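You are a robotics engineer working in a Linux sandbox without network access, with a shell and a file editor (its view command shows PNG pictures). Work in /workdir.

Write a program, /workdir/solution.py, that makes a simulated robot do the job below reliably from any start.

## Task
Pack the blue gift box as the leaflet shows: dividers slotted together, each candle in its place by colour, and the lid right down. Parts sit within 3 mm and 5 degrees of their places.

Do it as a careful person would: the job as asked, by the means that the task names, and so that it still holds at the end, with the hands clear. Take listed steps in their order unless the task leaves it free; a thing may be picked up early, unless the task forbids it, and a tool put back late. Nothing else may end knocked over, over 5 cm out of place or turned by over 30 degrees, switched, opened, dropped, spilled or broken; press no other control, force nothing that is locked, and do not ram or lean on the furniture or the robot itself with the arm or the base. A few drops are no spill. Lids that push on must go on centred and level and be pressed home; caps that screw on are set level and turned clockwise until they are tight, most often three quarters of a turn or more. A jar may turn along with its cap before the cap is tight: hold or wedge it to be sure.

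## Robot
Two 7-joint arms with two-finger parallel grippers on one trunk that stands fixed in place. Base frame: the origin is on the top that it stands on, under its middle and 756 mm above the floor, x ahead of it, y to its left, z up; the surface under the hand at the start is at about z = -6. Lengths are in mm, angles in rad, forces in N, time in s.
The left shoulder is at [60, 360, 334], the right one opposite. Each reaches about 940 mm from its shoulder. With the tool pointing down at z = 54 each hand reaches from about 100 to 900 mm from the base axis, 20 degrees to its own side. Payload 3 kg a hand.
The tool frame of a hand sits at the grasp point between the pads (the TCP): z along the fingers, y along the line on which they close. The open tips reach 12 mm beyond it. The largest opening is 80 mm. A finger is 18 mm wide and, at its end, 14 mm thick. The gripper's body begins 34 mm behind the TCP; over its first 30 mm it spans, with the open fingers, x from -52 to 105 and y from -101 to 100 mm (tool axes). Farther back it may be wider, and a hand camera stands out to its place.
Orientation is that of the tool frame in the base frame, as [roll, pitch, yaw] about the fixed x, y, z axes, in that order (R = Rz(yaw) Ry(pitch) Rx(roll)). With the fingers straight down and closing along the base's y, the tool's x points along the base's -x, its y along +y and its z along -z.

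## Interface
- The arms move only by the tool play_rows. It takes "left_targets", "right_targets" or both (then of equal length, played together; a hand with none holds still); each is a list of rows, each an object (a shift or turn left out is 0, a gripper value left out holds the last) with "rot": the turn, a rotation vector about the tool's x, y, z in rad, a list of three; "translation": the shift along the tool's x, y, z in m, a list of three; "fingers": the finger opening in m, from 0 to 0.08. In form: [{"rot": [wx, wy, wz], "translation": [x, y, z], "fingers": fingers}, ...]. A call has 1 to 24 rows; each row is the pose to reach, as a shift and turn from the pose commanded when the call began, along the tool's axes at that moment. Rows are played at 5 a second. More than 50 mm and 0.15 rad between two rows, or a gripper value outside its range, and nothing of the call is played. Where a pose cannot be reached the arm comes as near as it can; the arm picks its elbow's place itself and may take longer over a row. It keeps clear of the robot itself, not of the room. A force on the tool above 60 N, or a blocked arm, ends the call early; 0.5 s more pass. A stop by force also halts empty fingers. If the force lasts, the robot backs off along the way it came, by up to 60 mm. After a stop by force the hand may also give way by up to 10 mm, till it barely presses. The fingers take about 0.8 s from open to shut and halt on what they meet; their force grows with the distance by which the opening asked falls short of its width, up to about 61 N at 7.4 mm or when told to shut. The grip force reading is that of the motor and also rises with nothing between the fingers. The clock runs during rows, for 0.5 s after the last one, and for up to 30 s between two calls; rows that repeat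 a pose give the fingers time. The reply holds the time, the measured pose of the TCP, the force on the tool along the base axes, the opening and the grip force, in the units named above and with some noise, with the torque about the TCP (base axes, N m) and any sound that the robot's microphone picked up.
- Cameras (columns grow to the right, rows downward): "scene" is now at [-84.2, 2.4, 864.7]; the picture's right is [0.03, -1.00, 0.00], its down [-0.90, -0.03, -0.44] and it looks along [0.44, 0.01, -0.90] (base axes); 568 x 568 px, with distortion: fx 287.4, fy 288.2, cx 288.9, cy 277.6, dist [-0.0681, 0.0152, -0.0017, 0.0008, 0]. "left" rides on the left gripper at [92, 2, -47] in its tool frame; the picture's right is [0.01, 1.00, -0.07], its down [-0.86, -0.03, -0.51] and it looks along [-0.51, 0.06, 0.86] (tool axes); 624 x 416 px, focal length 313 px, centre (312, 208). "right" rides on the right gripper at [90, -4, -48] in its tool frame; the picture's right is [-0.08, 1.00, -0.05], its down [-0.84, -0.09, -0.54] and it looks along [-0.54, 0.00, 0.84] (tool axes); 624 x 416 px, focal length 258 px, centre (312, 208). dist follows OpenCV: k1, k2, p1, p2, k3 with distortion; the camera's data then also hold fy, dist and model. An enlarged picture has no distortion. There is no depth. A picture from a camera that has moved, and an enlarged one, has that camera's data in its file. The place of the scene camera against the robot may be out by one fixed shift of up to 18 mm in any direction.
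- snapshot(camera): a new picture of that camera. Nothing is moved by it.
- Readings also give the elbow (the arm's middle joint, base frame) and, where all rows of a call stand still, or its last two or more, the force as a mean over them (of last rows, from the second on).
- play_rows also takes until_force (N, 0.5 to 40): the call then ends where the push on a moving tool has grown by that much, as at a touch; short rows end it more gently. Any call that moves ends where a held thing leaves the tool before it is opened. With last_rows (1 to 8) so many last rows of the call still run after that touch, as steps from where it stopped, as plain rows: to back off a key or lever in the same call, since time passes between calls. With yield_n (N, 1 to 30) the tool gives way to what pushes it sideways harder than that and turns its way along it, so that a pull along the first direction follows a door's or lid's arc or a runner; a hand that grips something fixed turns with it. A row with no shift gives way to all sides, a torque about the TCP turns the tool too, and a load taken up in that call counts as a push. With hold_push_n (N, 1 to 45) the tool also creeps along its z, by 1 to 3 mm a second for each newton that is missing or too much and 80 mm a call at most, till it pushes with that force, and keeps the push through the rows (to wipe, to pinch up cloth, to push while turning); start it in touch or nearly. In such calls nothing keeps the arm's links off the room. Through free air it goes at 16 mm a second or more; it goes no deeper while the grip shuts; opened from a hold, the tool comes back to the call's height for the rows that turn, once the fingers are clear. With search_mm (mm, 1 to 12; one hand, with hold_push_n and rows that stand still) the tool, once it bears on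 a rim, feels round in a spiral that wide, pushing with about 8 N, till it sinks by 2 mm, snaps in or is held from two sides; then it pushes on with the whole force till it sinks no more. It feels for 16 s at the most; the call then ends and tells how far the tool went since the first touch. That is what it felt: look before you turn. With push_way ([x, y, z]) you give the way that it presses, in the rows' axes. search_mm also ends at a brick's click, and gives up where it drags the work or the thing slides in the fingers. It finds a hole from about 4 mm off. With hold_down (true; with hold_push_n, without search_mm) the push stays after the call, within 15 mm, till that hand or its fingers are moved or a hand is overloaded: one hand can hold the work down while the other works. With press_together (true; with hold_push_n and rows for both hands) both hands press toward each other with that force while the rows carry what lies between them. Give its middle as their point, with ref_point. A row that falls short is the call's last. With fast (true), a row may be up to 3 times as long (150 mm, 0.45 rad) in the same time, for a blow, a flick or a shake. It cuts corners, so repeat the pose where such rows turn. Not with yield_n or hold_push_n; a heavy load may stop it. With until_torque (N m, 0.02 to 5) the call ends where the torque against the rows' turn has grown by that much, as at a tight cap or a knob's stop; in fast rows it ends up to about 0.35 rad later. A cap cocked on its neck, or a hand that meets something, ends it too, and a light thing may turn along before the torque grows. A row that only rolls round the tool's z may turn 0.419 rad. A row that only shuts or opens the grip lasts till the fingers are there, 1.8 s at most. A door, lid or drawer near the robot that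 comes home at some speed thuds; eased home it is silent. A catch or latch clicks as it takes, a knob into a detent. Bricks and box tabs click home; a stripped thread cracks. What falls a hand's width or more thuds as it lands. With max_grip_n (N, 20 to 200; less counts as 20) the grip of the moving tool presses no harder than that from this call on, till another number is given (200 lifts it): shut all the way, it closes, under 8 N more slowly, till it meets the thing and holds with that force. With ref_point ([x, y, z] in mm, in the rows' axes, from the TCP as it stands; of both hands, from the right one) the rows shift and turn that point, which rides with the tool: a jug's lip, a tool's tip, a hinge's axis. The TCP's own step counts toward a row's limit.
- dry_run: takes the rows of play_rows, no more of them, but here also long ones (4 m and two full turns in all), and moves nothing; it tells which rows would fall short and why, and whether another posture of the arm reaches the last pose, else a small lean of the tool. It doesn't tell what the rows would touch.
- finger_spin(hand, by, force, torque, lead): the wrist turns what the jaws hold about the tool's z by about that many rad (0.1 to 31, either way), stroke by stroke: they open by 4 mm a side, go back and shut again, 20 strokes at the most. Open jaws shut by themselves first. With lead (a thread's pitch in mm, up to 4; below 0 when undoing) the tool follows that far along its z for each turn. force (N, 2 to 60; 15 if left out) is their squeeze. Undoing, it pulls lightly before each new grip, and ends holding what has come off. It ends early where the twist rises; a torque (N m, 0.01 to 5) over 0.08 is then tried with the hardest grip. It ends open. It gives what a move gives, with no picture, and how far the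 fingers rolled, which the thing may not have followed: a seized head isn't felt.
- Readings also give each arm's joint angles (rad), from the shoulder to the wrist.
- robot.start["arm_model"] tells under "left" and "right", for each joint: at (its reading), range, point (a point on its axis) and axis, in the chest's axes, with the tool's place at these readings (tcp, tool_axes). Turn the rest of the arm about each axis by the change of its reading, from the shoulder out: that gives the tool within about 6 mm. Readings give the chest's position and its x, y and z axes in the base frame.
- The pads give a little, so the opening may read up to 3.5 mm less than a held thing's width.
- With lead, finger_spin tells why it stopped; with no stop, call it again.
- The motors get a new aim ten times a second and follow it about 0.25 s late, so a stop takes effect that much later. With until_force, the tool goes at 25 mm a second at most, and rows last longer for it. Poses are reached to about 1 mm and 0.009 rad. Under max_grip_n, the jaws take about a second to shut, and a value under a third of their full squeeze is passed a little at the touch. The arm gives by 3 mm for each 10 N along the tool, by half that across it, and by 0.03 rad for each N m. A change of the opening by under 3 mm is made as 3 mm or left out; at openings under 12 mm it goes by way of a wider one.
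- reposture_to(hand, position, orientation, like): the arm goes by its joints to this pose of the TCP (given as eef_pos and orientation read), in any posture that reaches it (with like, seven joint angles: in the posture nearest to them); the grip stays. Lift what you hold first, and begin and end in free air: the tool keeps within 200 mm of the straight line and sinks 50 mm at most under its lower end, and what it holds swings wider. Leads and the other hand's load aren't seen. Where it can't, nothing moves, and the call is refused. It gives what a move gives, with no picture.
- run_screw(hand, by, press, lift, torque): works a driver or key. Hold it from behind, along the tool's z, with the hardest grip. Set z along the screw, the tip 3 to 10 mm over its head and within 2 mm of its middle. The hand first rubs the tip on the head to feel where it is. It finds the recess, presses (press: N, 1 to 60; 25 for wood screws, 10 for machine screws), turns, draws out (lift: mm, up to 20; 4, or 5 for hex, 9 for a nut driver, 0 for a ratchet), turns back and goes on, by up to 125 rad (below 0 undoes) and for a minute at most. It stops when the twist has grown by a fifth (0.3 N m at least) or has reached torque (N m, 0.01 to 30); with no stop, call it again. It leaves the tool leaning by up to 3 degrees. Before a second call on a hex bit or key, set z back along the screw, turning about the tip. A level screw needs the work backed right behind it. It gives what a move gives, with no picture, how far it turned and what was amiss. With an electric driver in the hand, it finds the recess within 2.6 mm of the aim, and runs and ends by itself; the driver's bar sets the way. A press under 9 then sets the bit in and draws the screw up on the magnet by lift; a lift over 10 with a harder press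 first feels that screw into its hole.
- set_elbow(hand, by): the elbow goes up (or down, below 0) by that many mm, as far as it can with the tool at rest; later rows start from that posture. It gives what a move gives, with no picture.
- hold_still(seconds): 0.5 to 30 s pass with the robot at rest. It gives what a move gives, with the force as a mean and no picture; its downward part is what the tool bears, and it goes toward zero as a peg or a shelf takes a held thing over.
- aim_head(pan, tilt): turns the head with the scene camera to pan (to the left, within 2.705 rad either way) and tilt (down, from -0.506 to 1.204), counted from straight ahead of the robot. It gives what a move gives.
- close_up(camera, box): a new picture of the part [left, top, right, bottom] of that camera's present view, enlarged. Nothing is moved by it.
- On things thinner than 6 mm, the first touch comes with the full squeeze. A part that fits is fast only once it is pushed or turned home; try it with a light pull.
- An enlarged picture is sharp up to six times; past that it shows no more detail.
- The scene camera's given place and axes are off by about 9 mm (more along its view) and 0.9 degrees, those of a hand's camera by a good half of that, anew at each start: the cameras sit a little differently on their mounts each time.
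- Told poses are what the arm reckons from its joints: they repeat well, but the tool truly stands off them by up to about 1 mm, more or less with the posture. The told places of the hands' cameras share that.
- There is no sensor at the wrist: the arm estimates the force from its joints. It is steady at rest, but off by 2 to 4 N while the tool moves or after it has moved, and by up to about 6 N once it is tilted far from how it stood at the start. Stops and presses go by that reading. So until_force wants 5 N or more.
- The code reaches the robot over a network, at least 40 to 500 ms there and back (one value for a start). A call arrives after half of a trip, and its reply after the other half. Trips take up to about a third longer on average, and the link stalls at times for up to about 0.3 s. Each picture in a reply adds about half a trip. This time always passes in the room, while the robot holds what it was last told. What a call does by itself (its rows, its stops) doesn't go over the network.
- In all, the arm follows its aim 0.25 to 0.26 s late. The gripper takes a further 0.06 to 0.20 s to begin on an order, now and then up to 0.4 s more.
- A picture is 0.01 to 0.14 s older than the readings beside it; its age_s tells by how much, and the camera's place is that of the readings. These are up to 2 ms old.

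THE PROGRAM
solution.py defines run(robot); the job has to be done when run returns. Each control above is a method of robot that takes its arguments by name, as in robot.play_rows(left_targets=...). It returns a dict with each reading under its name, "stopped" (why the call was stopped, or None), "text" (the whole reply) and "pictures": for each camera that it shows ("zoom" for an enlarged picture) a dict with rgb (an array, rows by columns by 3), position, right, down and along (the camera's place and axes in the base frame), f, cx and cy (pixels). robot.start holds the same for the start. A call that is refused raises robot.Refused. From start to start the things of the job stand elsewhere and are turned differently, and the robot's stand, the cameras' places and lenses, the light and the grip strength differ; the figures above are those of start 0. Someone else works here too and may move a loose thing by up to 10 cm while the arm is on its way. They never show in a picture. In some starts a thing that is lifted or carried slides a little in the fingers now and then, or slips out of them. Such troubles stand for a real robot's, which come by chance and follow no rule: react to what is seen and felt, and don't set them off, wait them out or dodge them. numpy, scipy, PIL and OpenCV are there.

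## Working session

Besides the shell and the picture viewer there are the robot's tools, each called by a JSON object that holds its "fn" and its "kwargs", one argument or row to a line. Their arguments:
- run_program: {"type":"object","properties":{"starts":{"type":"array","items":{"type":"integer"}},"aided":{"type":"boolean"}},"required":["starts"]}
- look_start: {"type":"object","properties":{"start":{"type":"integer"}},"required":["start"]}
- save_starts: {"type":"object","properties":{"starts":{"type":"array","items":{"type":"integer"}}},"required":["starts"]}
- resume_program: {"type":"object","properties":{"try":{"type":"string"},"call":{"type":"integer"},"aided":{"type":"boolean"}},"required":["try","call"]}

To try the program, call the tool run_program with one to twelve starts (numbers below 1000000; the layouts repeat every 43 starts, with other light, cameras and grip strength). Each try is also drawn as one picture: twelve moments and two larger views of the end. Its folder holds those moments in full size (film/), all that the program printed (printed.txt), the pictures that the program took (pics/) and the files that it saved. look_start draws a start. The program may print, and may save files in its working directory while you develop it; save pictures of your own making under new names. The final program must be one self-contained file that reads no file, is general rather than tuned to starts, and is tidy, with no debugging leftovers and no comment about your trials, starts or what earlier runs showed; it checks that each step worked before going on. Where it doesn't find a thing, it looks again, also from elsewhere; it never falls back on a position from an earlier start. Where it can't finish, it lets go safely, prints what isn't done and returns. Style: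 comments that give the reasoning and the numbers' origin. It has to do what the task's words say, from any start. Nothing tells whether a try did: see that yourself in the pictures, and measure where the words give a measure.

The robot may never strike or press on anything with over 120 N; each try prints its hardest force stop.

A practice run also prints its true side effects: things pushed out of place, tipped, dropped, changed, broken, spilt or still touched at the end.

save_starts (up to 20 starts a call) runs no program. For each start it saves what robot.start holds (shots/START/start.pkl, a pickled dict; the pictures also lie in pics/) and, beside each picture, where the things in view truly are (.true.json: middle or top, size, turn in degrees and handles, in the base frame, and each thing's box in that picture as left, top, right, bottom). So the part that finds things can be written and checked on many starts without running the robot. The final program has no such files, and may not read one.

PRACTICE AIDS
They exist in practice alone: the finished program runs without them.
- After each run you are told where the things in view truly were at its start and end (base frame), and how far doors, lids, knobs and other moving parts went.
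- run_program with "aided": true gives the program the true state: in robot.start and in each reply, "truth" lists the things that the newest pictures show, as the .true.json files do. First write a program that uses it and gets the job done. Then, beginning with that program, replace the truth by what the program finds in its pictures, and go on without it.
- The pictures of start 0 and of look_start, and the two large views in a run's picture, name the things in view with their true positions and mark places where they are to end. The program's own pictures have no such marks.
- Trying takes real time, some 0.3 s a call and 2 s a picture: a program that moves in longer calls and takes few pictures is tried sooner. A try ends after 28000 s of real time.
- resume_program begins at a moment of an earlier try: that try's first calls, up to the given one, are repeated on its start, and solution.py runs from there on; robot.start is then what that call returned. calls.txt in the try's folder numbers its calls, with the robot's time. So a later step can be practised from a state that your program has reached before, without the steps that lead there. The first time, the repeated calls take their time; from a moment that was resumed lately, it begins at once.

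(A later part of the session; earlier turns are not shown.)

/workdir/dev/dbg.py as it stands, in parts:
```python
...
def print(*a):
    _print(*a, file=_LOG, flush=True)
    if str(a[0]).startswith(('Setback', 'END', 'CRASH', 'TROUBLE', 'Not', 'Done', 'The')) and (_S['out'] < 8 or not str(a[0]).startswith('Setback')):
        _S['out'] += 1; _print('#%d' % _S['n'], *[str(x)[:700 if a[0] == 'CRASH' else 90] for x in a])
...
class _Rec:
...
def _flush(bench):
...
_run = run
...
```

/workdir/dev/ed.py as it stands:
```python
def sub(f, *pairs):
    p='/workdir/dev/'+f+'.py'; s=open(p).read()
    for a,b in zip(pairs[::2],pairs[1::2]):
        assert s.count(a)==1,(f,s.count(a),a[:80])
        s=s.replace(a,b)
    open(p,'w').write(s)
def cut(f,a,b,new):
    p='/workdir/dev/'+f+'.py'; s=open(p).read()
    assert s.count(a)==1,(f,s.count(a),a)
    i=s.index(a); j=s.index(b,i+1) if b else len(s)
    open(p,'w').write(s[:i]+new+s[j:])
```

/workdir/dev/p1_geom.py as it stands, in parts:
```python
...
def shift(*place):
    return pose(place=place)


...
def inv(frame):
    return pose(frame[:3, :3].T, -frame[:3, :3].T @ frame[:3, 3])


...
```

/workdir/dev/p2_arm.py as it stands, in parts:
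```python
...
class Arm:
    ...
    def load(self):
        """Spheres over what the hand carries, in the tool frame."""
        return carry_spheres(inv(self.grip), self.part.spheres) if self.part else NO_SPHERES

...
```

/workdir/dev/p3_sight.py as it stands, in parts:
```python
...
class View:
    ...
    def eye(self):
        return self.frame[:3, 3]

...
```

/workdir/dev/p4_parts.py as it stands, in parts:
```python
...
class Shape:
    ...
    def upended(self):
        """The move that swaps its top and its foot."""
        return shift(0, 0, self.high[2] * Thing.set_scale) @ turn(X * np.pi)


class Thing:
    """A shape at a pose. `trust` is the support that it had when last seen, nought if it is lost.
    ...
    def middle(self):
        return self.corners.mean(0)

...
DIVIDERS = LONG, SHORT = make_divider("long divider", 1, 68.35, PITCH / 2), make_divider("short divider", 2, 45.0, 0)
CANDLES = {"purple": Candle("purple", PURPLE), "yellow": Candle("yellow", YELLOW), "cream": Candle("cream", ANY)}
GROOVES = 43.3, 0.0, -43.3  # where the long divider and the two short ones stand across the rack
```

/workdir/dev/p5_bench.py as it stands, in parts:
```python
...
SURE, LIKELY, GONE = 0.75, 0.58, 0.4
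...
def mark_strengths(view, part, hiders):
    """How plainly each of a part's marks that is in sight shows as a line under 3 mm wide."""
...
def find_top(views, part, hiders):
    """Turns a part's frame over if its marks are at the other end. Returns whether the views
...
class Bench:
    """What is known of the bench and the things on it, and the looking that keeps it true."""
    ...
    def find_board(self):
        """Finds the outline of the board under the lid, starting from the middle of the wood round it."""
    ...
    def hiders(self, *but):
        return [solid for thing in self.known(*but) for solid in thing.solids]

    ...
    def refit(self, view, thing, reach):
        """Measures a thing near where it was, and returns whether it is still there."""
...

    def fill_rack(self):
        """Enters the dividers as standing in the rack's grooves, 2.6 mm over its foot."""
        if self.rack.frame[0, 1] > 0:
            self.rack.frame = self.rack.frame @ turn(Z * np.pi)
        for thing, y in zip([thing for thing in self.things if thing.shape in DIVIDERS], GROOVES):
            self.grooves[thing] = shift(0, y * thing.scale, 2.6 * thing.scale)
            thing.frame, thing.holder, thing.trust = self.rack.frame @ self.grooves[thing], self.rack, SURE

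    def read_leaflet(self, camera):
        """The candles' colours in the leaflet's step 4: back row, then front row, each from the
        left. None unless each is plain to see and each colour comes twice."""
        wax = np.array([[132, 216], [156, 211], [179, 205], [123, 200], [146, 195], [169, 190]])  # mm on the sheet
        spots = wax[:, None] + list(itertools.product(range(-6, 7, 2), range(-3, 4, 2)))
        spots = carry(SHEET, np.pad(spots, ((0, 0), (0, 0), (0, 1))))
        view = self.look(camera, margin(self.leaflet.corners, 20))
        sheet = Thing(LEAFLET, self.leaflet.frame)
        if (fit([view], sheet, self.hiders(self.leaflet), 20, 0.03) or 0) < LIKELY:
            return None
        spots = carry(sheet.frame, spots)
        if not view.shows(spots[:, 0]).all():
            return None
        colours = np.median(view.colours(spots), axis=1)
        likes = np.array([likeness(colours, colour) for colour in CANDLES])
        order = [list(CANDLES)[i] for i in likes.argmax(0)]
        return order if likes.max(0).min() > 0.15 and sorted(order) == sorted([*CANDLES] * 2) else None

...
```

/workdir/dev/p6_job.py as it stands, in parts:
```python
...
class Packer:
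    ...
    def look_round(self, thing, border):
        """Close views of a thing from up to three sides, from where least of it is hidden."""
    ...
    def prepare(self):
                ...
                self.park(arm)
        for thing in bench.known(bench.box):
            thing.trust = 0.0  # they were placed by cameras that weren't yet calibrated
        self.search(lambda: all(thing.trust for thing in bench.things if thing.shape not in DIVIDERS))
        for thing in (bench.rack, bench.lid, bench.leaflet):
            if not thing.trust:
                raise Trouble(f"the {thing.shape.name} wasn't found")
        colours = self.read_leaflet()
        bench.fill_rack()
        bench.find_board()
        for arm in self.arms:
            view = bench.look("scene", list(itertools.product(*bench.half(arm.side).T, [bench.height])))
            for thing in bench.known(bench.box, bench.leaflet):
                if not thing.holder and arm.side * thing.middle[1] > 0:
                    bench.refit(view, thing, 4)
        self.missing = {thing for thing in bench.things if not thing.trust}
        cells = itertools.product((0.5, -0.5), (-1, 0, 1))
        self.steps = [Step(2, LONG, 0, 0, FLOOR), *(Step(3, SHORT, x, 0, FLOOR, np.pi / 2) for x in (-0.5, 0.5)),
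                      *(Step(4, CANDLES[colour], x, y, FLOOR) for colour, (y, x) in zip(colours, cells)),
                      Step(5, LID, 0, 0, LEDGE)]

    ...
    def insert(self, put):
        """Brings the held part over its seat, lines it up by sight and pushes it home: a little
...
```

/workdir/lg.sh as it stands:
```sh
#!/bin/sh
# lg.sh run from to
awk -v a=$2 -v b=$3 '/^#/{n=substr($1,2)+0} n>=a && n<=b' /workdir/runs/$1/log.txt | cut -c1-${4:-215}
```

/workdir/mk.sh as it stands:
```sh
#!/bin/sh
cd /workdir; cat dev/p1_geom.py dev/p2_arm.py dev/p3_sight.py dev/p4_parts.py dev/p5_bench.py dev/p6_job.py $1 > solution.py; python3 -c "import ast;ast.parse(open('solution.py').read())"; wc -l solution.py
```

{"fn": "run_program", "kwargs": {
  "starts": [43,44,45,46,47,48,49,50,51,52]
}}

```text
start 43: the program ran to its end; ended at 695 s after 437 calls; force stops 0; side effects: none; picture: runs/037_start43/film.png
truly, at the start (base frame, mm): gift box middle [330.0, 46.0, 11.0], turned -172.0 degrees; long divider middle [262.0, 252.0, 22.0], turned 96.0 degrees; short divider middle [305.0, 257.0, 22.0], turned 96.0 degrees; short divider middle [348.0, 261.0, 22.0], turned 96.0 degrees; purple votive middle [330.0, -409.0, 33.0], turned 140.0 degrees; cream votive middle [376.0, 387.0, 32.0], turned -93.0 degrees; yellow votive middle [431.0, 419.0, 21.0], turned -80.0 degrees; yellow votive middle [235.0, -329.0, 21.0], turned -56.0 degrees; cream votive middle [256.0, -405.0, 21.0], turned 78.0 degrees; purple votive middle [317.0, 370.0, 32.0], turned -25.0 degrees; gift box lid middle [462.0, -236.0, 36.0], turned -101.0 degrees; gift box leaflet middle [663.0, -294.0, 126.0], turned -84.0 degrees; lid board middle [398.0, -295.0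, -1.0], turned -82.0 degrees; yellow t-shirt middle [626.0, 97.0, 39.0], its own corners (two of the hem, then the upper outer ends) [[525.0, 130.0, -5.0], [558.0, 115.0, -5.0], [533.0, 49.0, 24.0], [533.0, 62.0, -3.0]], the middle of its top edge [686.0, 80.0, 72.0], 12% lying open
truly, at the end (base frame, mm): gift box middle [330.0, 45.0, 11.0], turned -172.0 degrees; gift box lid middle [330.0, 45.0, 46.0], turned -172.0 degrees; lid board middle [398.0, -295.0, -1.0], turned -82.0 degrees; divider board middle [343.0, 261.0, 5.0], turned -84.0 degrees
#229 Setback: the yellow candle isn't where it was.
#389 Setback: the lid isn't in the fingers.
#437 Done: the box is packed and shut.
#437 END calls 437 sim 695 s cpu 61 s mem 278

start 44: the program ran to its end; ended at 633 s after 369 calls; force stops 0; side effects: none; picture: runs/037_start44/film.png
truly, at the start (base frame, mm): gift box middle [394.0, 32.0, 15.0], turned -58.0 degrees; long divider middle [273.0, 316.0, 27.0], turned 94.0 degrees; short divider middle [318.0, 319.0, 27.0], turned 94.0 degrees; short divider middle [363.0, 322.0, 27.0], turned 94.0 degrees; purple votive middle [195.0, -197.0, 26.0], turned -137.0 degrees; cream votive middle [485.0, 259.0, 37.0], turned -37.0 degrees; yellow votive middle [285.0, -371.0, 37.0], turned -137.0 degrees; yellow votive middle [249.0, -317.0, 37.0], turned -3.0 degrees; cream votive middle [443.0, 234.0, 37.0], turned -136.0 degrees; purple votive middle [367.0, 194.0, 37.0], turned -94.0 degrees; gift box lid middle [450.0, -268.0, 40.0], turned 114.0 degrees; gift box leaflet middle [646.0, -338.0, 129.0], turned -88.0 degrees; yellow t-shirt middle [634.0, 63.0, 42.0], its own corners (two of the hem, then the upper outer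 ends) [[535.0, 102.0, -2.0], [567.0, 85.0, -2.0], [539.0, 20.0, 27.0], [540.0, 34.0, 1.0]], the middle of its top edge [694.0, 44.0, 75.0], 12% lying open; lid board middle [380.0, -287.0, 2.0], turned -88.0 degrees; divider board middle [358.0, 321.0, 8.0], turned -86.0 degrees
truly, at the end (base frame, mm): gift box middle [396.0, 33.0, 15.0], turned -58.0 degrees; gift box lid middle [396.0, 33.0, 51.0], turned 122.0 degrees; divider board middle [358.0, 321.0, 8.0], turned -86.0 degrees; lid board middle [380.0, -287.0, 2.0], turned -88.0 degrees; gift box leaflet middle [646.0, -338.0, 129.0], turned -88.0 degrees
#369 Done: the box is packed and shut.
#369 END calls 369 sim 633 s cpu 53 s mem 280

start 45: the program ran to its end; ended at 580 s after 380 calls; force stops 0; side effects: none; picture: runs/037_start45/film.png
truly, at the start (base frame, mm): gift box middle [381.0, 7.0, 16.0], turned 49.0 degrees; long divider middle [238.0, 282.0, 27.0], turned 109.0 degrees; short divider middle [278.0, 297.0, 27.0], turned 110.0 degrees; short divider middle [319.0, 311.0, 27.0], turned 109.0 degrees; cream votive middle [372.0, 346.0, 37.0], turned 91.0 degrees; purple votive middle [387.0, 226.0, 37.0], turned 48.0 degrees; yellow votive middle [306.0, -162.0, 36.0], turned 139.0 degrees; yellow votive middle [176.0, -241.0, 26.0], turned -102.0 degrees; purple votive middle [270.0, -215.0, 36.0], turned -49.0 degrees; cream votive middle [401.0, 423.0, 37.0], turned 79.0 degrees; gift box lid middle [406.0, -222.0, 40.0], turned -98.0 degrees; yellow t-shirt middle [600.0, 95.0, 44.0], its own corners (two of the hem, then the upper outer ends) [[500.0, 128.0, 0.0], [532.0, 113.0, 0.0], [507.0, 47.0, 29.0], [507.0, 61.0, 2.0]], the middle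 of its top edge [660.0, 78.0, 77.0], 12% lying open; gift box leaflet middle [637.0, -318.0, 131.0], turned -85.0 degrees; divider board middle [315.0, 309.0, 9.0], turned -71.0 degrees; lid board middle [381.0, -278.0, 3.0], turned -84.0 degrees
truly, at the end (base frame, mm): gift box middle [382.0, 7.0, 16.0], turned 49.0 degrees; gift box lid middle [383.0, 7.0, 51.0], turned -130.0 degrees; divider board middle [315.0, 309.0, 9.0], turned -71.0 degrees; lid board middle [381.0, -278.0, 3.0], turned -84.0 degrees; gift box leaflet middle [637.0, -318.0, 131.0], turned -85.0 degrees
#380 Done: the box is packed and shut.
#380 END calls 380 sim 580 s cpu 63 s mem 276

start 46: the program ran to its end; ended at 557 s after 378 calls; force stops 0; side effects: none; picture: runs/037_start46/film.png
truly, at the start (base frame, mm): gift box middle [414.0, 16.0, 8.0], turned -94.0 degrees; long divider middle [285.0, 322.0, 20.0], turned 90.0 degrees; short divider middle [329.0, 322.0, 20.0], turned 90.0 degrees; short divider middle [372.0, 322.0, 20.0], turned 90.0 degrees; purple votive middle [402.0, 215.0, 30.0], turned -38.0 degrees; cream votive middle [348.0, 445.0, 30.0], turned 84.0 degrees; yellow votive middle [274.0, -362.0, 30.0], turned -151.0 degrees; yellow votive middle [213.0, -148.0, 19.0], turned 110.0 degrees; cream votive middle [213.0, -227.0, 19.0], turned -63.0 degrees; purple votive middle [434.0, 423.0, 30.0], turned 147.0 degrees; gift box lid middle [454.0, -239.0, 33.0], turned -74.0 degrees; gift box leaflet middle [657.0, -286.0, 123.0], turned -86.0 degrees; lid board middle [390.0, -261.0, -4.0], turned -89.0 degrees; yellow t-shirt middle [630.0, 114.0, 37.0], its own corners (two of the hem, then the upper outer ends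) [[530.0, 149.0, -8.0], [562.0, 134.0, -8.0], [536.0, 68.0, 21.0], [537.0, 82.0, -5.0]], the middle of its top edge [690.0, 97.0, 69.0], 12% lying open; divider board middle [368.0, 322.0, 2.0], turned -90.0 degrees
truly, at the end (base frame, mm): gift box middle [415.0, 16.0, 8.0], turned -94.0 degrees; gift box lid middle [415.0, 17.0, 44.0], turned -94.0 degrees; divider board middle [367.0, 322.0, 2.0], turned -90.0 degrees; lid board middle [390.0, -261.0, -4.0], turned -89.0 degrees
#378 Done: the box is packed and shut.
#378 END calls 378 sim 557 s cpu 58 s mem 267

start 47: the program ran to its end; ended at 639 s after 385 calls; force stops 0; side effects: none; picture: runs/037_start47/film.png
truly, at the start (base frame, mm): gift box middle [319.0, 87.0, 13.0], turned -74.0 degrees; long divider middle [261.0, 342.0, 24.0], turned 87.0 degrees; short divider middle [304.0, 340.0, 24.0], turned 87.0 degrees; short divider middle [346.0, 337.0, 24.0], turned 87.0 degrees; purple votive middle [201.0, -212.0, 34.0], turned 131.0 degrees; cream votive middle [452.0, 404.0, 34.0], turned -40.0 degrees; yellow votive middle [455.0, 322.0, 34.0], turned -173.0 degrees; yellow votive middle [210.0, -128.0, 34.0], turned 71.0 degrees; cream votive middle [199.0, -285.0, 34.0], turned 145.0 degrees; purple votive middle [304.0, 232.0, 34.0], turned 89.0 degrees; gift box lid middle [372.0, -245.0, 38.0], turned 15.0 degrees; gift box leaflet middle [590.0, -314.0, 128.0], turned -94.0 degrees; yellow t-shirt middle [613.0, 104.0, 41.0], its own corners (two of the hem, then the upper outer ends) [[517.0, 150.0, -3.0], [548.0, 131.0, -3.0], [514.0, 69.0, 26.0], [516.0, 83.0, -1.0]], the middle of its top edge [670.0, 80.0, 74.0], 12% lying open; lid board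 middle [327.0, -224.0, 1.0], turned -95.0 degrees; divider board middle [342.0, 338.0, 6.0], turned -93.0 degrees
truly, at the end (base frame, mm): gift box middle [319.0, 87.0, 13.0], turned -74.0 degrees; cream votive middle [342.0, 93.0, 26.0], turned -69.0 degrees; yellow votive middle [309.0, 36.0, 26.0], turned 128.0 degrees; gift box lid middle [320.0, 87.0, 48.0], turned 106.0 degrees; divider board middle [342.0, 338.0, 6.0], turned -93.0 degrees; gift box leaflet middle [590.0, -314.0, 128.0], turned -94.0 degrees; lid board middle [327.0, -224.0, 1.0], turned -95.0 degrees
#343 Setback: the lid isn't where it was.
#385 Done: the box is packed and shut.
#385 END calls 385 sim 639 s cpu 58 s mem 258

start 48: the program ran to its end; ended at 711 s after 462 calls; force stops 0; side effects: none; picture: runs/037_start48/film.png
truly, at the start (base frame, mm): gift box middle [355.0, -92.0, 17.0], turned 136.0 degrees; long divider middle [307.0, 255.0, 29.0], turned 72.0 degrees; short divider middle [350.0, 242.0, 29.0], turned 72.0 degrees; short divider middle [392.0, 228.0, 29.0], turned 72.0 degrees; cream votive middle [564.0, 370.0, 19.0], turned -18.0 degrees; purple votive middle [198.0, -406.0, 38.0], turned -65.0 degrees; yellow votive middle [594.0, 242.0, 19.0], turned -112.0 degrees; yellow votive middle [220.0, -307.0, 38.0], turned -170.0 degrees; purple votive middle [386.0, 360.0, 39.0], turned -1.0 degrees; cream votive middle [171.0, -199.0, 20.0], turned 85.0 degrees; gift box lid middle [400.0, -346.0, 42.0], turned 83.0 degrees; yellow t-shirt middle [637.0, -7.0, 45.0], its own corners (two of the hem, then the upper outer ends) [[545.0, 45.0, 1.0], [574.0, 24.0, 1.0], [536.0, -36.0, 30.0], [539.0, -23.0, 3.0]], the middle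 of its top edge [693.0, -35.0, 78.0], 12% lying open; divider board middle [388.0, 230.0, 11.0], turned -108.0 degrees; gift box leaflet middle [592.0, -419.0, 132.0], turned -96.0 degrees
truly, at the end (base frame, mm): gift box middle [355.0, -92.0, 17.0], turned 136.0 degrees; short divider middle [338.0, -76.0, 18.0], turned 46.0 degrees; cream votive middle [406.0, -108.0, 31.0], turned 177.0 degrees; yellow votive middle [337.0, -41.0, 31.0], turned 170.0 degrees; purple votive middle [371.0, -75.0, 31.0], turned -106.0 degrees; gift box lid middle [355.0, -92.0, 54.0], turned 136.0 degrees; lid board middle [338.0, -341.0, 4.0], turned -101.0 degrees; gift box leaflet middle [592.0, -419.0, 132.0], turned -96.0 degrees; divider board middle [388.0, 230.0, 11.0], turned -108.0 degrees
#415 Setback: the lid isn't where it was.
#462 Done: the box is packed and shut.
#462 END calls 462 sim 711 s cpu 83 s mem 272

start 49: the program ran to its end; ended at 744 s after 417 calls; force stops 0; side effects: none; picture: runs/037_start49/film.png
truly, at the start (base frame, mm): gift box middle [301.0, 19.0, 11.0], turned -148.0 degrees; long divider middle [251.0, 358.0, 22.0], turned 95.0 degrees; short divider middle [293.0, 361.0, 22.0], turned 95.0 degrees; short divider middle [335.0, 365.0, 22.0], turned 95.0 degrees; cream votive middle [266.0, -240.0, 33.0], turned 82.0 degrees; purple votive middle [372.0, 405.0, 31.0], turned 82.0 degrees; yellow votive middle [458.0, 360.0, 31.0], turned 46.0 degrees; yellow votive middle [143.0, -241.0, 13.0], turned -88.0 degrees; purple votive middle [301.0, 193.0, 13.0], turned -175.0 degrees; cream votive middle [219.0, -327.0, 33.0], turned 0.0 degrees; gift box lid middle [372.0, -280.0, 36.0], turned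 1.0 degrees; gift box leaflet middle [603.0, -307.0, 127.0], turned -89.0 degrees; divider board middle [331.0, 364.0, 5.0], turned -85.0 degrees; yellow t-shirt middle [600.0, 94.0, 40.0], its own corners (two of the hem, then the upper outer ends) [[502.0, 135.0, -4.0], [533.0, 118.0, -4.0], [503.0, 54.0, 25.0], [504.0, 67.0, -2.0]], the middle of its top edge [658.0, 74.0, 73.0], 12% lying open; lid board middle [342.0, -293.0, 0.0], turned -87.0 degrees
truly, at the end (base frame, mm): gift box middle [305.0, 21.0, 11.0], turned -148.0 degrees; short divider middle [325.0, 33.0, 12.0], turned 120.0 degrees; purple votive middle [318.0, 2.0, 24.0], turned 25.0 degrees; yellow votive middle [356.0, 26.0, 24.0], turned 33.0 degrees; gift box lid middle [305.0, 22.0, 45.0], turned 32.0 degrees; divider board middle [331.0, 364.0, 5.0], turned -85.0 degrees; lid board middle [342.0, -293.0, 0.0], turned -87.0 degrees; gift box leaflet middle [603.0, -307.0, 127.0], turned -89.0 degrees
#417 Done: the box is packed and shut.
#417 END calls 417 sim 744 s cpu 61 s mem 265

start 50: the program ran to its end; ended at 614 s after 379 calls; force stops 0; side effects: none; picture: runs/037_start50/film.png
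truly, at the start (base frame, mm): gift box middle [230.0, -54.0, 10.0], turned -122.0 degrees; long divider middle [210.0, 240.0, 22.0], turned 97.0 degrees; short divider middle [254.0, 246.0, 22.0], turned 97.0 degrees; short divider middle [298.0, 252.0, 22.0], turned 97.0 degrees; cream votive middle [417.0, 362.0, 32.0], turned 116.0 degrees; purple votive middle [146.0, -216.0, 21.0], turned -137.0 degrees; yellow votive middle [391.0, 142.0, 32.0], turned -117.0 degrees; yellow votive middle [194.0, -309.0, 32.0], turned -152.0 degrees; purple votive middle [343.0, 342.0, 32.0], turned 12.0 degrees; cream votive middle [224.0, -226.0, 32.0], turned 8.0 degrees; gift box lid middle [386.0, -336.0, 36.0], turned 136.0 degrees; yellow t-shirt middle [577.0, 41.0, 38.0], its own corners (two of the hem, then the upper outer ends) [[477.0, 77.0, -6.0], [509.0, 61.0, -6.0], [482.0, -4.0, 23.0], [483.0, 10.0, -4.0]], the middle of its top edge [637.0, 23.0, 71.0], 12% lying open; gift box leaflet middle [597.0, -360.0, 125.0], turned -87.0 degrees; divider board middle [293.0, 251.0, 4.0], turned -83.0 degrees; lid board middle [330.0, -314.0, -2.0], turned -87.0 degrees
truly, at the end (base frame, mm): gift box middle [231.0, -52.0, 10.0], turned -122.0 degrees; cream votive middle [225.0, -106.0, 24.0], turned 98.0 degrees; yellow votive middle [277.0, -25.0, 24.0], turned -135.0 degrees; gift box lid middle [231.0, -51.0, 47.0], turned -122.0 degrees; lid board middle [330.0, -314.0, -2.0], turned -87.0 degrees; gift box leaflet middle [597.0, -360.0, 125.0], turned -87.0 degrees; divider board middle [293.0, 251.0, 4.0], turned -83.0 degrees
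#379 Done: the box is packed and shut.
#379 END calls 379 sim 614 s cpu 54 s mem 268

start 51: the program ran to its end; ended at 746 s after 431 calls; force stops 0; side effects: none; picture: runs/037_start51/film.png
truly, at the start (base frame, mm): gift box middle [283.0, 141.0, 17.0], turned 3.0 degrees; long divider middle [249.0, 442.0, 28.0], turned 89.0 degrees; short divider middle [291.0, 442.0, 28.0], turned 89.0 degrees; short divider middle [332.0, 441.0, 28.0], turned 89.0 degrees; cream votive middle [507.0, 453.0, 19.0], turned 87.0 degrees; purple votive middle [314.0, 542.0, 37.0], turned 156.0 degrees; yellow votive middle [169.0, -40.0, 38.0], turned -177.0 degrees; yellow votive middle [158.0, -104.0, 38.0], turned 2.0 degrees; purple votive middle [410.0, 545.0, 37.0], turned 79.0 degrees; cream votive middle [113.0, -225.0, 38.0], turned 130.0 degrees; gift box lid middle [315.0, -148.0, 41.0], turned -151.0 degrees; yellow t-shirt middle [560.0, 174.0, 46.0], its own corners (two of the hem, then the upper outer ends) [[467.0, 224.0, 2.0], [496.0, 203.0, 1.0], [460.0, 143.0, 30.0], [463.0, 156.0, 4.0]], the middle of its top edge [617.0, 147.0, 79.0], 12% lying open; divider board middle [328.0, 441.0, 11.0], turned -91.0 degrees; gift box leaflet middle [526.0, -232.0, 133.0], turned -96.0 degrees
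truly, at the end (base frame, mm): gift box middle [283.0, 141.0, 17.0], turned 3.0 degrees; long divider middle [283.0, 141.0, 18.0], turned 3.0 degrees; short divider middle [260.0, 140.0, 18.0], turned -86.0 degrees; short divider middle [305.0, 142.0, 18.0], turned -87.0 degrees; cream votive middle [239.0, 116.0, 30.0], turned 38.0 degrees; purple votive middle [282.0, 164.0, 30.0], turned 99.0 degrees; purple votive middle [284.0, 118.0, 30.0], turned -8.0 degrees; gift box lid middle [283.0, 142.0, 51.0], turned -177.0 degrees; divider board middle [328.0, 441.0, 11.0], turned -91.0 degrees; gift box leaflet middle [526.0, -232.0, 133.0], turned -96.0 degrees; lid board middle [263.0, -169.0, 5.0], turned -101.0 degrees
#431 Done: the box is packed and shut.
#431 END calls 431 sim 746 s cpu 82 s mem 274

start 52: the program ran to its end; ended at 601 s after 392 calls; force stops 0; side effects: none; picture: runs/037_start52/film.png
truly, at the start (base frame, mm): gift box middle [411.0, 175.0, 13.0], turned 153.0 degrees; long divider middle [256.0, 425.0, 24.0], turned 89.0 degrees; short divider middle [298.0, 424.0, 24.0], turned 89.0 degrees; short divider middle [340.0, 423.0, 24.0], turned 89.0 degrees; purple votive middle [283.0, -97.0, 34.0], turned 16.0 degrees; cream votive middle [492.0, 456.0, 23.0], turned 92.0 degrees; yellow votive middle [398.0, 514.0, 33.0], turned 83.0 degrees; yellow votive middle [158.0, -67.0, 23.0], turned -101.0 degrees; cream votive middle [197.0, -254.0, 34.0], turned 78.0 degrees; purple votive middle [402.0, 419.0, 33.0], turned 4.0 degrees; gift box lid middle [395.0, -153.0, 38.0], turned 119.0 degrees; gift box leaflet middle [588.0, -212.0, 129.0], turned -92.0 degrees; yellow t-shirt middle [613.0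, 159.0, 42.0], its own corners (two of the hem, then the upper outer ends) [[517.0, 206.0, -2.0], [548.0, 186.0, -3.0], [514.0, 124.0, 26.0], [516.0, 138.0, 0.0]], the middle of its top edge [670.0, 135.0, 75.0], 12% lying open; divider board middle [335.0, 423.0, 7.0], turned -91.0 degrees; lid board middle [330.0, -169.0, 2.0], turned -93.0 degrees
truly, at the end (base frame, mm): gift box middle [412.0, 174.0, 13.0], turned 153.0 degrees; cream votive middle [402.0, 154.0, 26.0], turned 95.0 degrees; yellow votive middle [442.0, 132.0, 26.0], turned 86.0 degrees; purple votive middle [462.0, 174.0, 26.0], turned 39.0 degrees; gift box lid middle [412.0, 174.0, 47.0], turned 153.0 degrees; divider board middle [337.0, 423.0, 7.0], turned -91.0 degrees
#392 Done: the box is packed and shut.
#392 END calls 392 sim 601 s cpu 75 s mem 280
```

View /workdir/runs/037_start51/film.png

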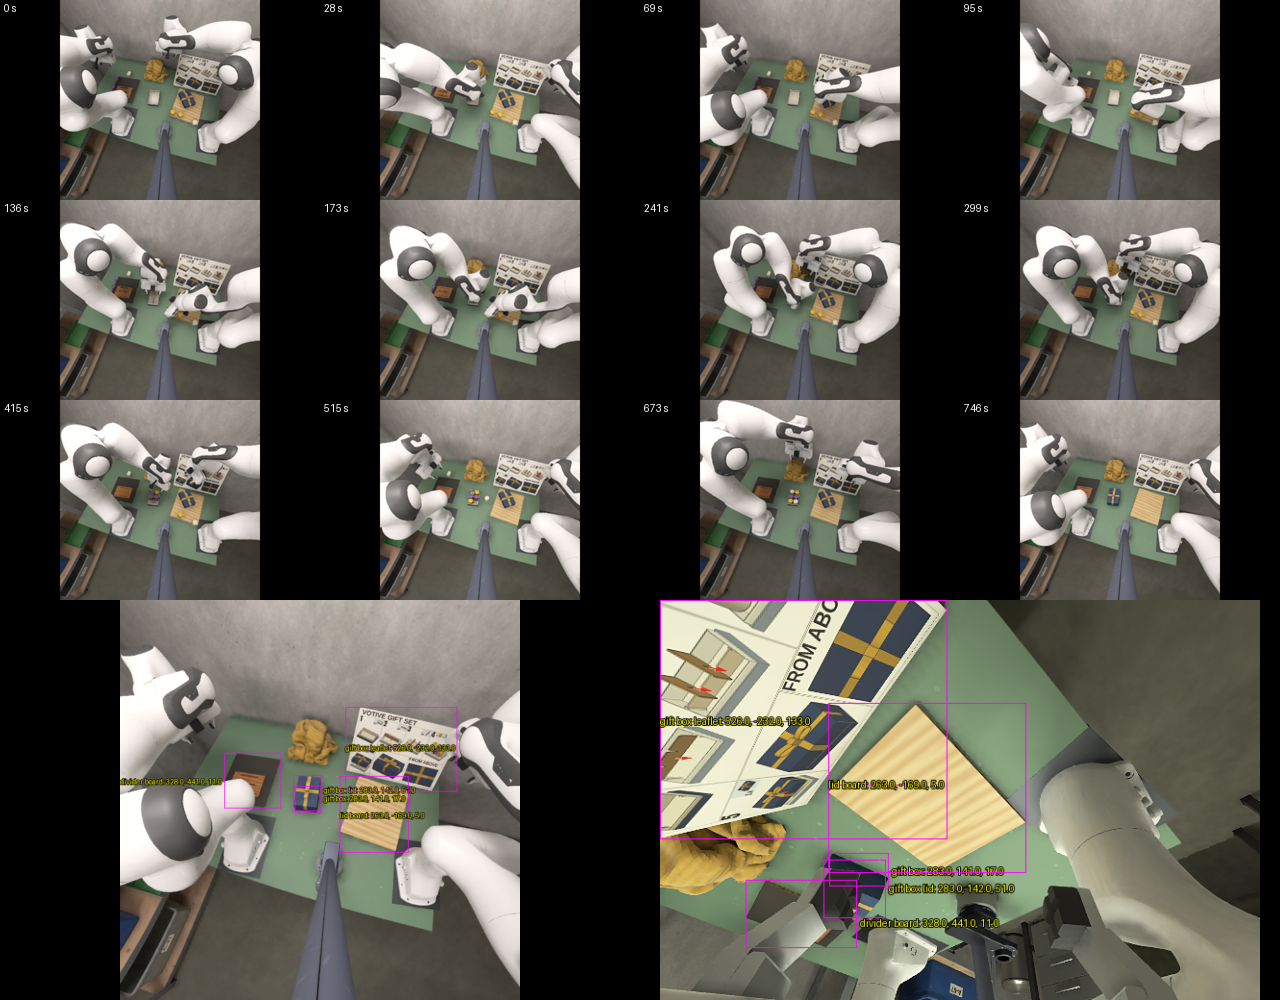

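```bash
cd /workdir && for s in 43 44 45 46 47 48 49 50 51 52; do echo -n "$s: "; grep " miss " runs/037_start$s/log.txt | awk '{printf "%s ", $5}'; echo -n " | lower "; grep " lower " runs/037_start$s/log.txt | awk '{printf "%s ", $5}'; grep -o "scale [0-9.]*" runs/037_start$s/log.txt | tail -1; done; ./lg.sh 037_start43 380 440 200; ls runs/037_start51 | grep -v jpg
```

```text
43: 0.12 0.20 0.10 0.10 0.49 0.07 0.22 0.49 0.40 0.51 0.32 0.52 0.35 0.03 0.11 0.08  | lower -0.1 0.6 -0.1 -0.2 -0.5 -0.3 -0.3 -0.2 0.9 0.0 scale 0.9932
44: 0.44 0.16 0.24 0.44 0.20 0.19 0.15 0.03 0.12 0.20 0.32 0.08 0.06 0.16 0.04 0.30  | lower 0.3 0.0 0.0 -0.0 -0.2 -0.5 -0.4 -0.0 -0.0 -0.2 scale 1.0337
45: 0.12 0.30 0.28 0.27 0.23 0.42 0.28 0.27 0.05 0.06 0.40 0.18 0.36 0.27 0.59 0.23  | lower 0.3 -0.3 0.3 -0.3 -0.5 -0.2 -0.3 0.2 -0.7 0.1 scale 0.9971
46: 0.10 0.16 0.16 0.23 0.14 0.06 0.04 0.16 0.30 0.12 0.02 0.15 0.07 0.01 0.36 0.26  | lower 0.2 0.3 -0.1 -0.3 -0.5 -0.5 0.2 -0.3 0.4 -0.9 scale 1.0027
47: 0.32 0.18 0.21 0.29 0.08 0.04 0.31 0.38 0.16 0.09 0.25 0.13 0.57 0.10 0.48 0.38  | lower 0.1 0.5 -0.2 0.1 0.2 -0.7 -0.6 -0.1 -0.7 0.1 scale 0.9838
48: 0.48 0.15 0.29 0.20 0.25 0.33 0.07 0.13 0.30 0.08 0.45 0.16 0.18 0.46 0.03 0.32  | lower -0.2 0.0 -0.3 0.8 -0.1 -0.3 -0.5 -0.7 -0.3 -0.5 scale 1.0331
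49: 0.18 0.40 0.34 0.15 0.09 0.06 0.04 0.05 0.17 0.38 0.27 0.06 0.16 0.01 0.06 0.23  | lower -0.1 0.8 0.1 -0.0 -0.6 0.1 -0.5 0.4 0.3 -0.5 scale 0.9671
50: 0.42 0.67 0.58 0.03 0.09 0.10 0.18 0.05 0.25 0.44 0.06 0.02 0.10 0.28 0.15 0.35  | lower -0.1 0.3 -0.1 -0.3 -0.1 -0.6 -0.2 -0.3 0.1 -0.7 scale 1.0270
51: 0.22 0.21 0.25 0.04 0.09 0.06 0.41 0.26 0.09 0.59 0.06 0.22 0.12 0.02 0.10 0.09  | lower 0.1 -0.1 0.0 -0.0 -0.5 -0.5 -0.4 -0.1 -0.7 1.5 0.2 scale 0.9585
52: 0.38 0.12 0.12 0.29 0.08 0.36 0.25 0.27 0.24 0.19 0.10 0.04 0.30 0.10 0.07 0.26  | lower -0.2 0.1 0.2 -0.1 -0.3 0.0 0.3 -0.4 -0.4 -0.4 scale 0.9621
#381 t605 sight right lid@[ 462. -237.   26.] True -> 1.69
#384 t609 sight right lid@[ 461. -235.   26.] False -> 0.11
#389 play_rows STOP stopped in row 8 (right hand): the held thing left the tool; the commanded pose is now the measured one []
Setback: the lid isn't in the fingers.
#393 t623 overview [ 461.2 -235.5   80.7] -> None
#393 t623 find lid@[ 461. -235.   81.] -> None
#400 t636 locate  -> 3 views lid@[ 460. -236.   27.] 0.85 z-axis [-0.  0.  1.]
#400 t636 fetch  -> lid@[ 460. -236.   27.] right d0.8 c0.9(11 deg) w18 / right d0.8 c0.5(11 deg) w18
#404 t646 sight right lid@[ 460. -236.   27.] True -> 0.75
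#407 t649 sight right lid@[ 461. -235.   27.] False -> 0.24
#417 t663 measure_held  -> lid box [328.8  44.3  -6.3   0.   -0.    8.4] grip [-11.5  -0.2  57.2   0.1 -11.1   0. ] sup (None,0.80,0.89,0.80) gap 16.5 left
#420 t666 measure_held  -> lid box [328.9  44.3  -6.1   0.   -0.    8.4] grip [-11.6  -0.1  57.4   0.  -11.3   0. ] sup (None,0.78,0.80,0.89) gap 16.5 left
#430 t680 lower  -> 0.0 F[-0.6 -4.6 17.3]
#435 t686 miss  -> 0.08 sup (0.69,0.65)
Done: the box is packed and shut.
END calls 437 sim 695 s cpu 61 s mem 278
calls.txt
film
film.png
log.txt
pics
printed.txt
rec.pkl
solution.py
```

```bash
cd /workdir && cat > dev/t30.py <<'EOF'
import pickle,glob,re,sys,numpy as np
rows={'lid':[],'divider':[],'candle':[]}
for d in sorted(glob.glob('runs/0[23]*')):
    try: st,log=pickle.load(open(d+'/rec.pkl','rb'))
    except Exception as e: continue
    for i,(name,kw,rep) in enumerate(log):
        if name=='play_rows' and kw.get('until_force')==8 and isinstance(rep,dict):
            h='left' if 'left_targets' in kw else 'right'
            g=rep[h+'_finger_gap']; kind='divider' if g<5 else 'lid' if g<22 else 'candle'
            prev=log[i-1][2]
            if not isinstance(prev,dict) or h+'_ft_force' not in prev: continue
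            nxt=log[i+1][2] if i+1<len(log) and isinstance(log[i+1][2],dict) else rep
            rows[kind].append((rep[h+'_ft_force'][2]-prev[h+'_ft_force'][2], nxt.get(h+'_ft_force',[0,0,0])[2]-prev[h+'_ft_force'][2], bool(rep['stopped']), d[5:], i+1))
for k,v in rows.items():
    a=np.array([x[:2] for x in v if not x[2]]); print(k,len(v),'4mm short: pct',np.percentile(a[:,0],[1,50,95,100]).round(1),'home',np.percentile(a[:,1],[1,50,95,100]).round(1),'stops',[x[3:] for x in v if x[2]])
EOF
python3 dev/t30.py
```

```text
lid 53 4mm short: pct [-2.6 -0.1  1.2  2.9] home [12.8 16.9 22.8 23.6] stops []
divider 247 4mm short: pct [-2.2 -0.1  1.9  3.1] home [ 0.7  5.5  9.6 16.5] stops [('023_start14', 102), ('024_start6', 129), ('025_start7', 151), ('028_start7', 116), ('030_start47', 187), ('030_start53', 219), ('035_start9', 312), ('036_start11', 198)]
candle 344 4mm short: pct [-2.4  0.1  1.7  3.4] home [-2.6  0.6  4.   6.6] stops [('024_start14', 219), ('024_start14', 405), ('033_start2', 303), ('033_start2', 348)]
```

```bash
cd /workdir && cp dev/p[1-6]_*.py dev/old/v7/ && python3 - <<'EOF'
import sys; sys.path.insert(0,'/workdir/dev')
from ed import *
cut('p5_bench', '    def fill_rack(self):', '    def read_leaflet(self, camera):',
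'''    def fill_rack(self, views):
        """Finds which divider stands in which of the rack's grooves, and which way up."""
        rack, dividers = self.rack, [thing for thing in self.things if thing.shape in DIVIDERS]

        def arrange(order):
            """Stands the dividers in the grooves, and returns copies that are fitted to the views."""
            for thing, groove in zip(dividers, np.roll(GROOVES, order, axis=0)):
                thing.frame, thing.holder, thing.trust = rack.frame @ shift(*groove * rack.scale), rack, SURE
            fitted = [copy.copy(thing) for thing in dividers]
            for thing, seen in zip(dividers, fitted):
                seen.trust = fit(views, seen, self.hiders(thing), 5, 0.05, 1) or 0
            return fitted

        best = max(range(3), key=lambda order: sum(seen.trust for seen in arrange(order)))
        for thing, seen in zip(dividers, arrange(best)):
            if find_top(views, seen, self.hiders(thing)) and not seen.upright:
                thing.frame = thing.frame @ thing.shape.upended()
            self.grooves[thing] = inv(rack.frame) @ thing.frame
            if seen.trust < GONE:
                thing.holder, thing.trust = None, 0.0

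''')
sub('p4_parts', 'GROOVES = 43.3, 0.0, -43.3  # where the long divider and the two short ones stand across the rack',
 "GROOVES = np.array([[0, y, 2.6] for y in (43.3, 0, -43.3)])  # the middles of their floors, in the rack's frame")
sub('p6_job', '''        bench.fill_rack()
        bench.find_board()
''', '''        bench.find_board()
''',
'''                    bench.refit(view, thing, 4)
        self.missing = {thing for thing in bench.things if not thing.trust}
''',
'''                    bench.refit(view, thing, 4)
        bench.fill_rack(self.look_round(bench.rack, 30))
        self.missing = {thing for thing in bench.things if not thing.trust and thing.shape not in DIVIDERS}
''')
EOF
cat > dev/fault3.py <<'EOF'


# dev only: stop after the rack is read, and tell the margins
_fr = Bench.fill_rack
def _fr2(self, views):
    global fit
    old, got = fit, []
    def spy(*a): r = old(*a); got.append((r or 0, copy.copy(a[1]))); return r
    fit = spy; _fr(self, views); fit = old
    t = np.array([g[0] for g in got[:9]]).reshape(3, 3)
    D = [x for x in self.things if x.shape in DIVIDERS]
    marks = [[np.round(np.mean([f for v in views for f in mark_strengths(v, Thing(s.shape, s.frame @ m), self.hiders(d))] or [0]), 2).item() for m in (np.eye(4), s.shape.upended())] for d, (_, s) in zip(D, got[9:])]
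    _print('The rack', len(views), t.sum(1), t[t.sum(1).argmax()], marks, [(d.middle[0].round().item(), bool(d.upright)) for d in D])
    _flush(self); raise SystemError
Bench.fill_rack = _fr2
def run(robot):
    try: _run(_Rec(robot))
    except SystemError: pass
EOF
./mk.sh "dev/dbg.py dev/fault3.py"
```

```text
2378 solution.py
```

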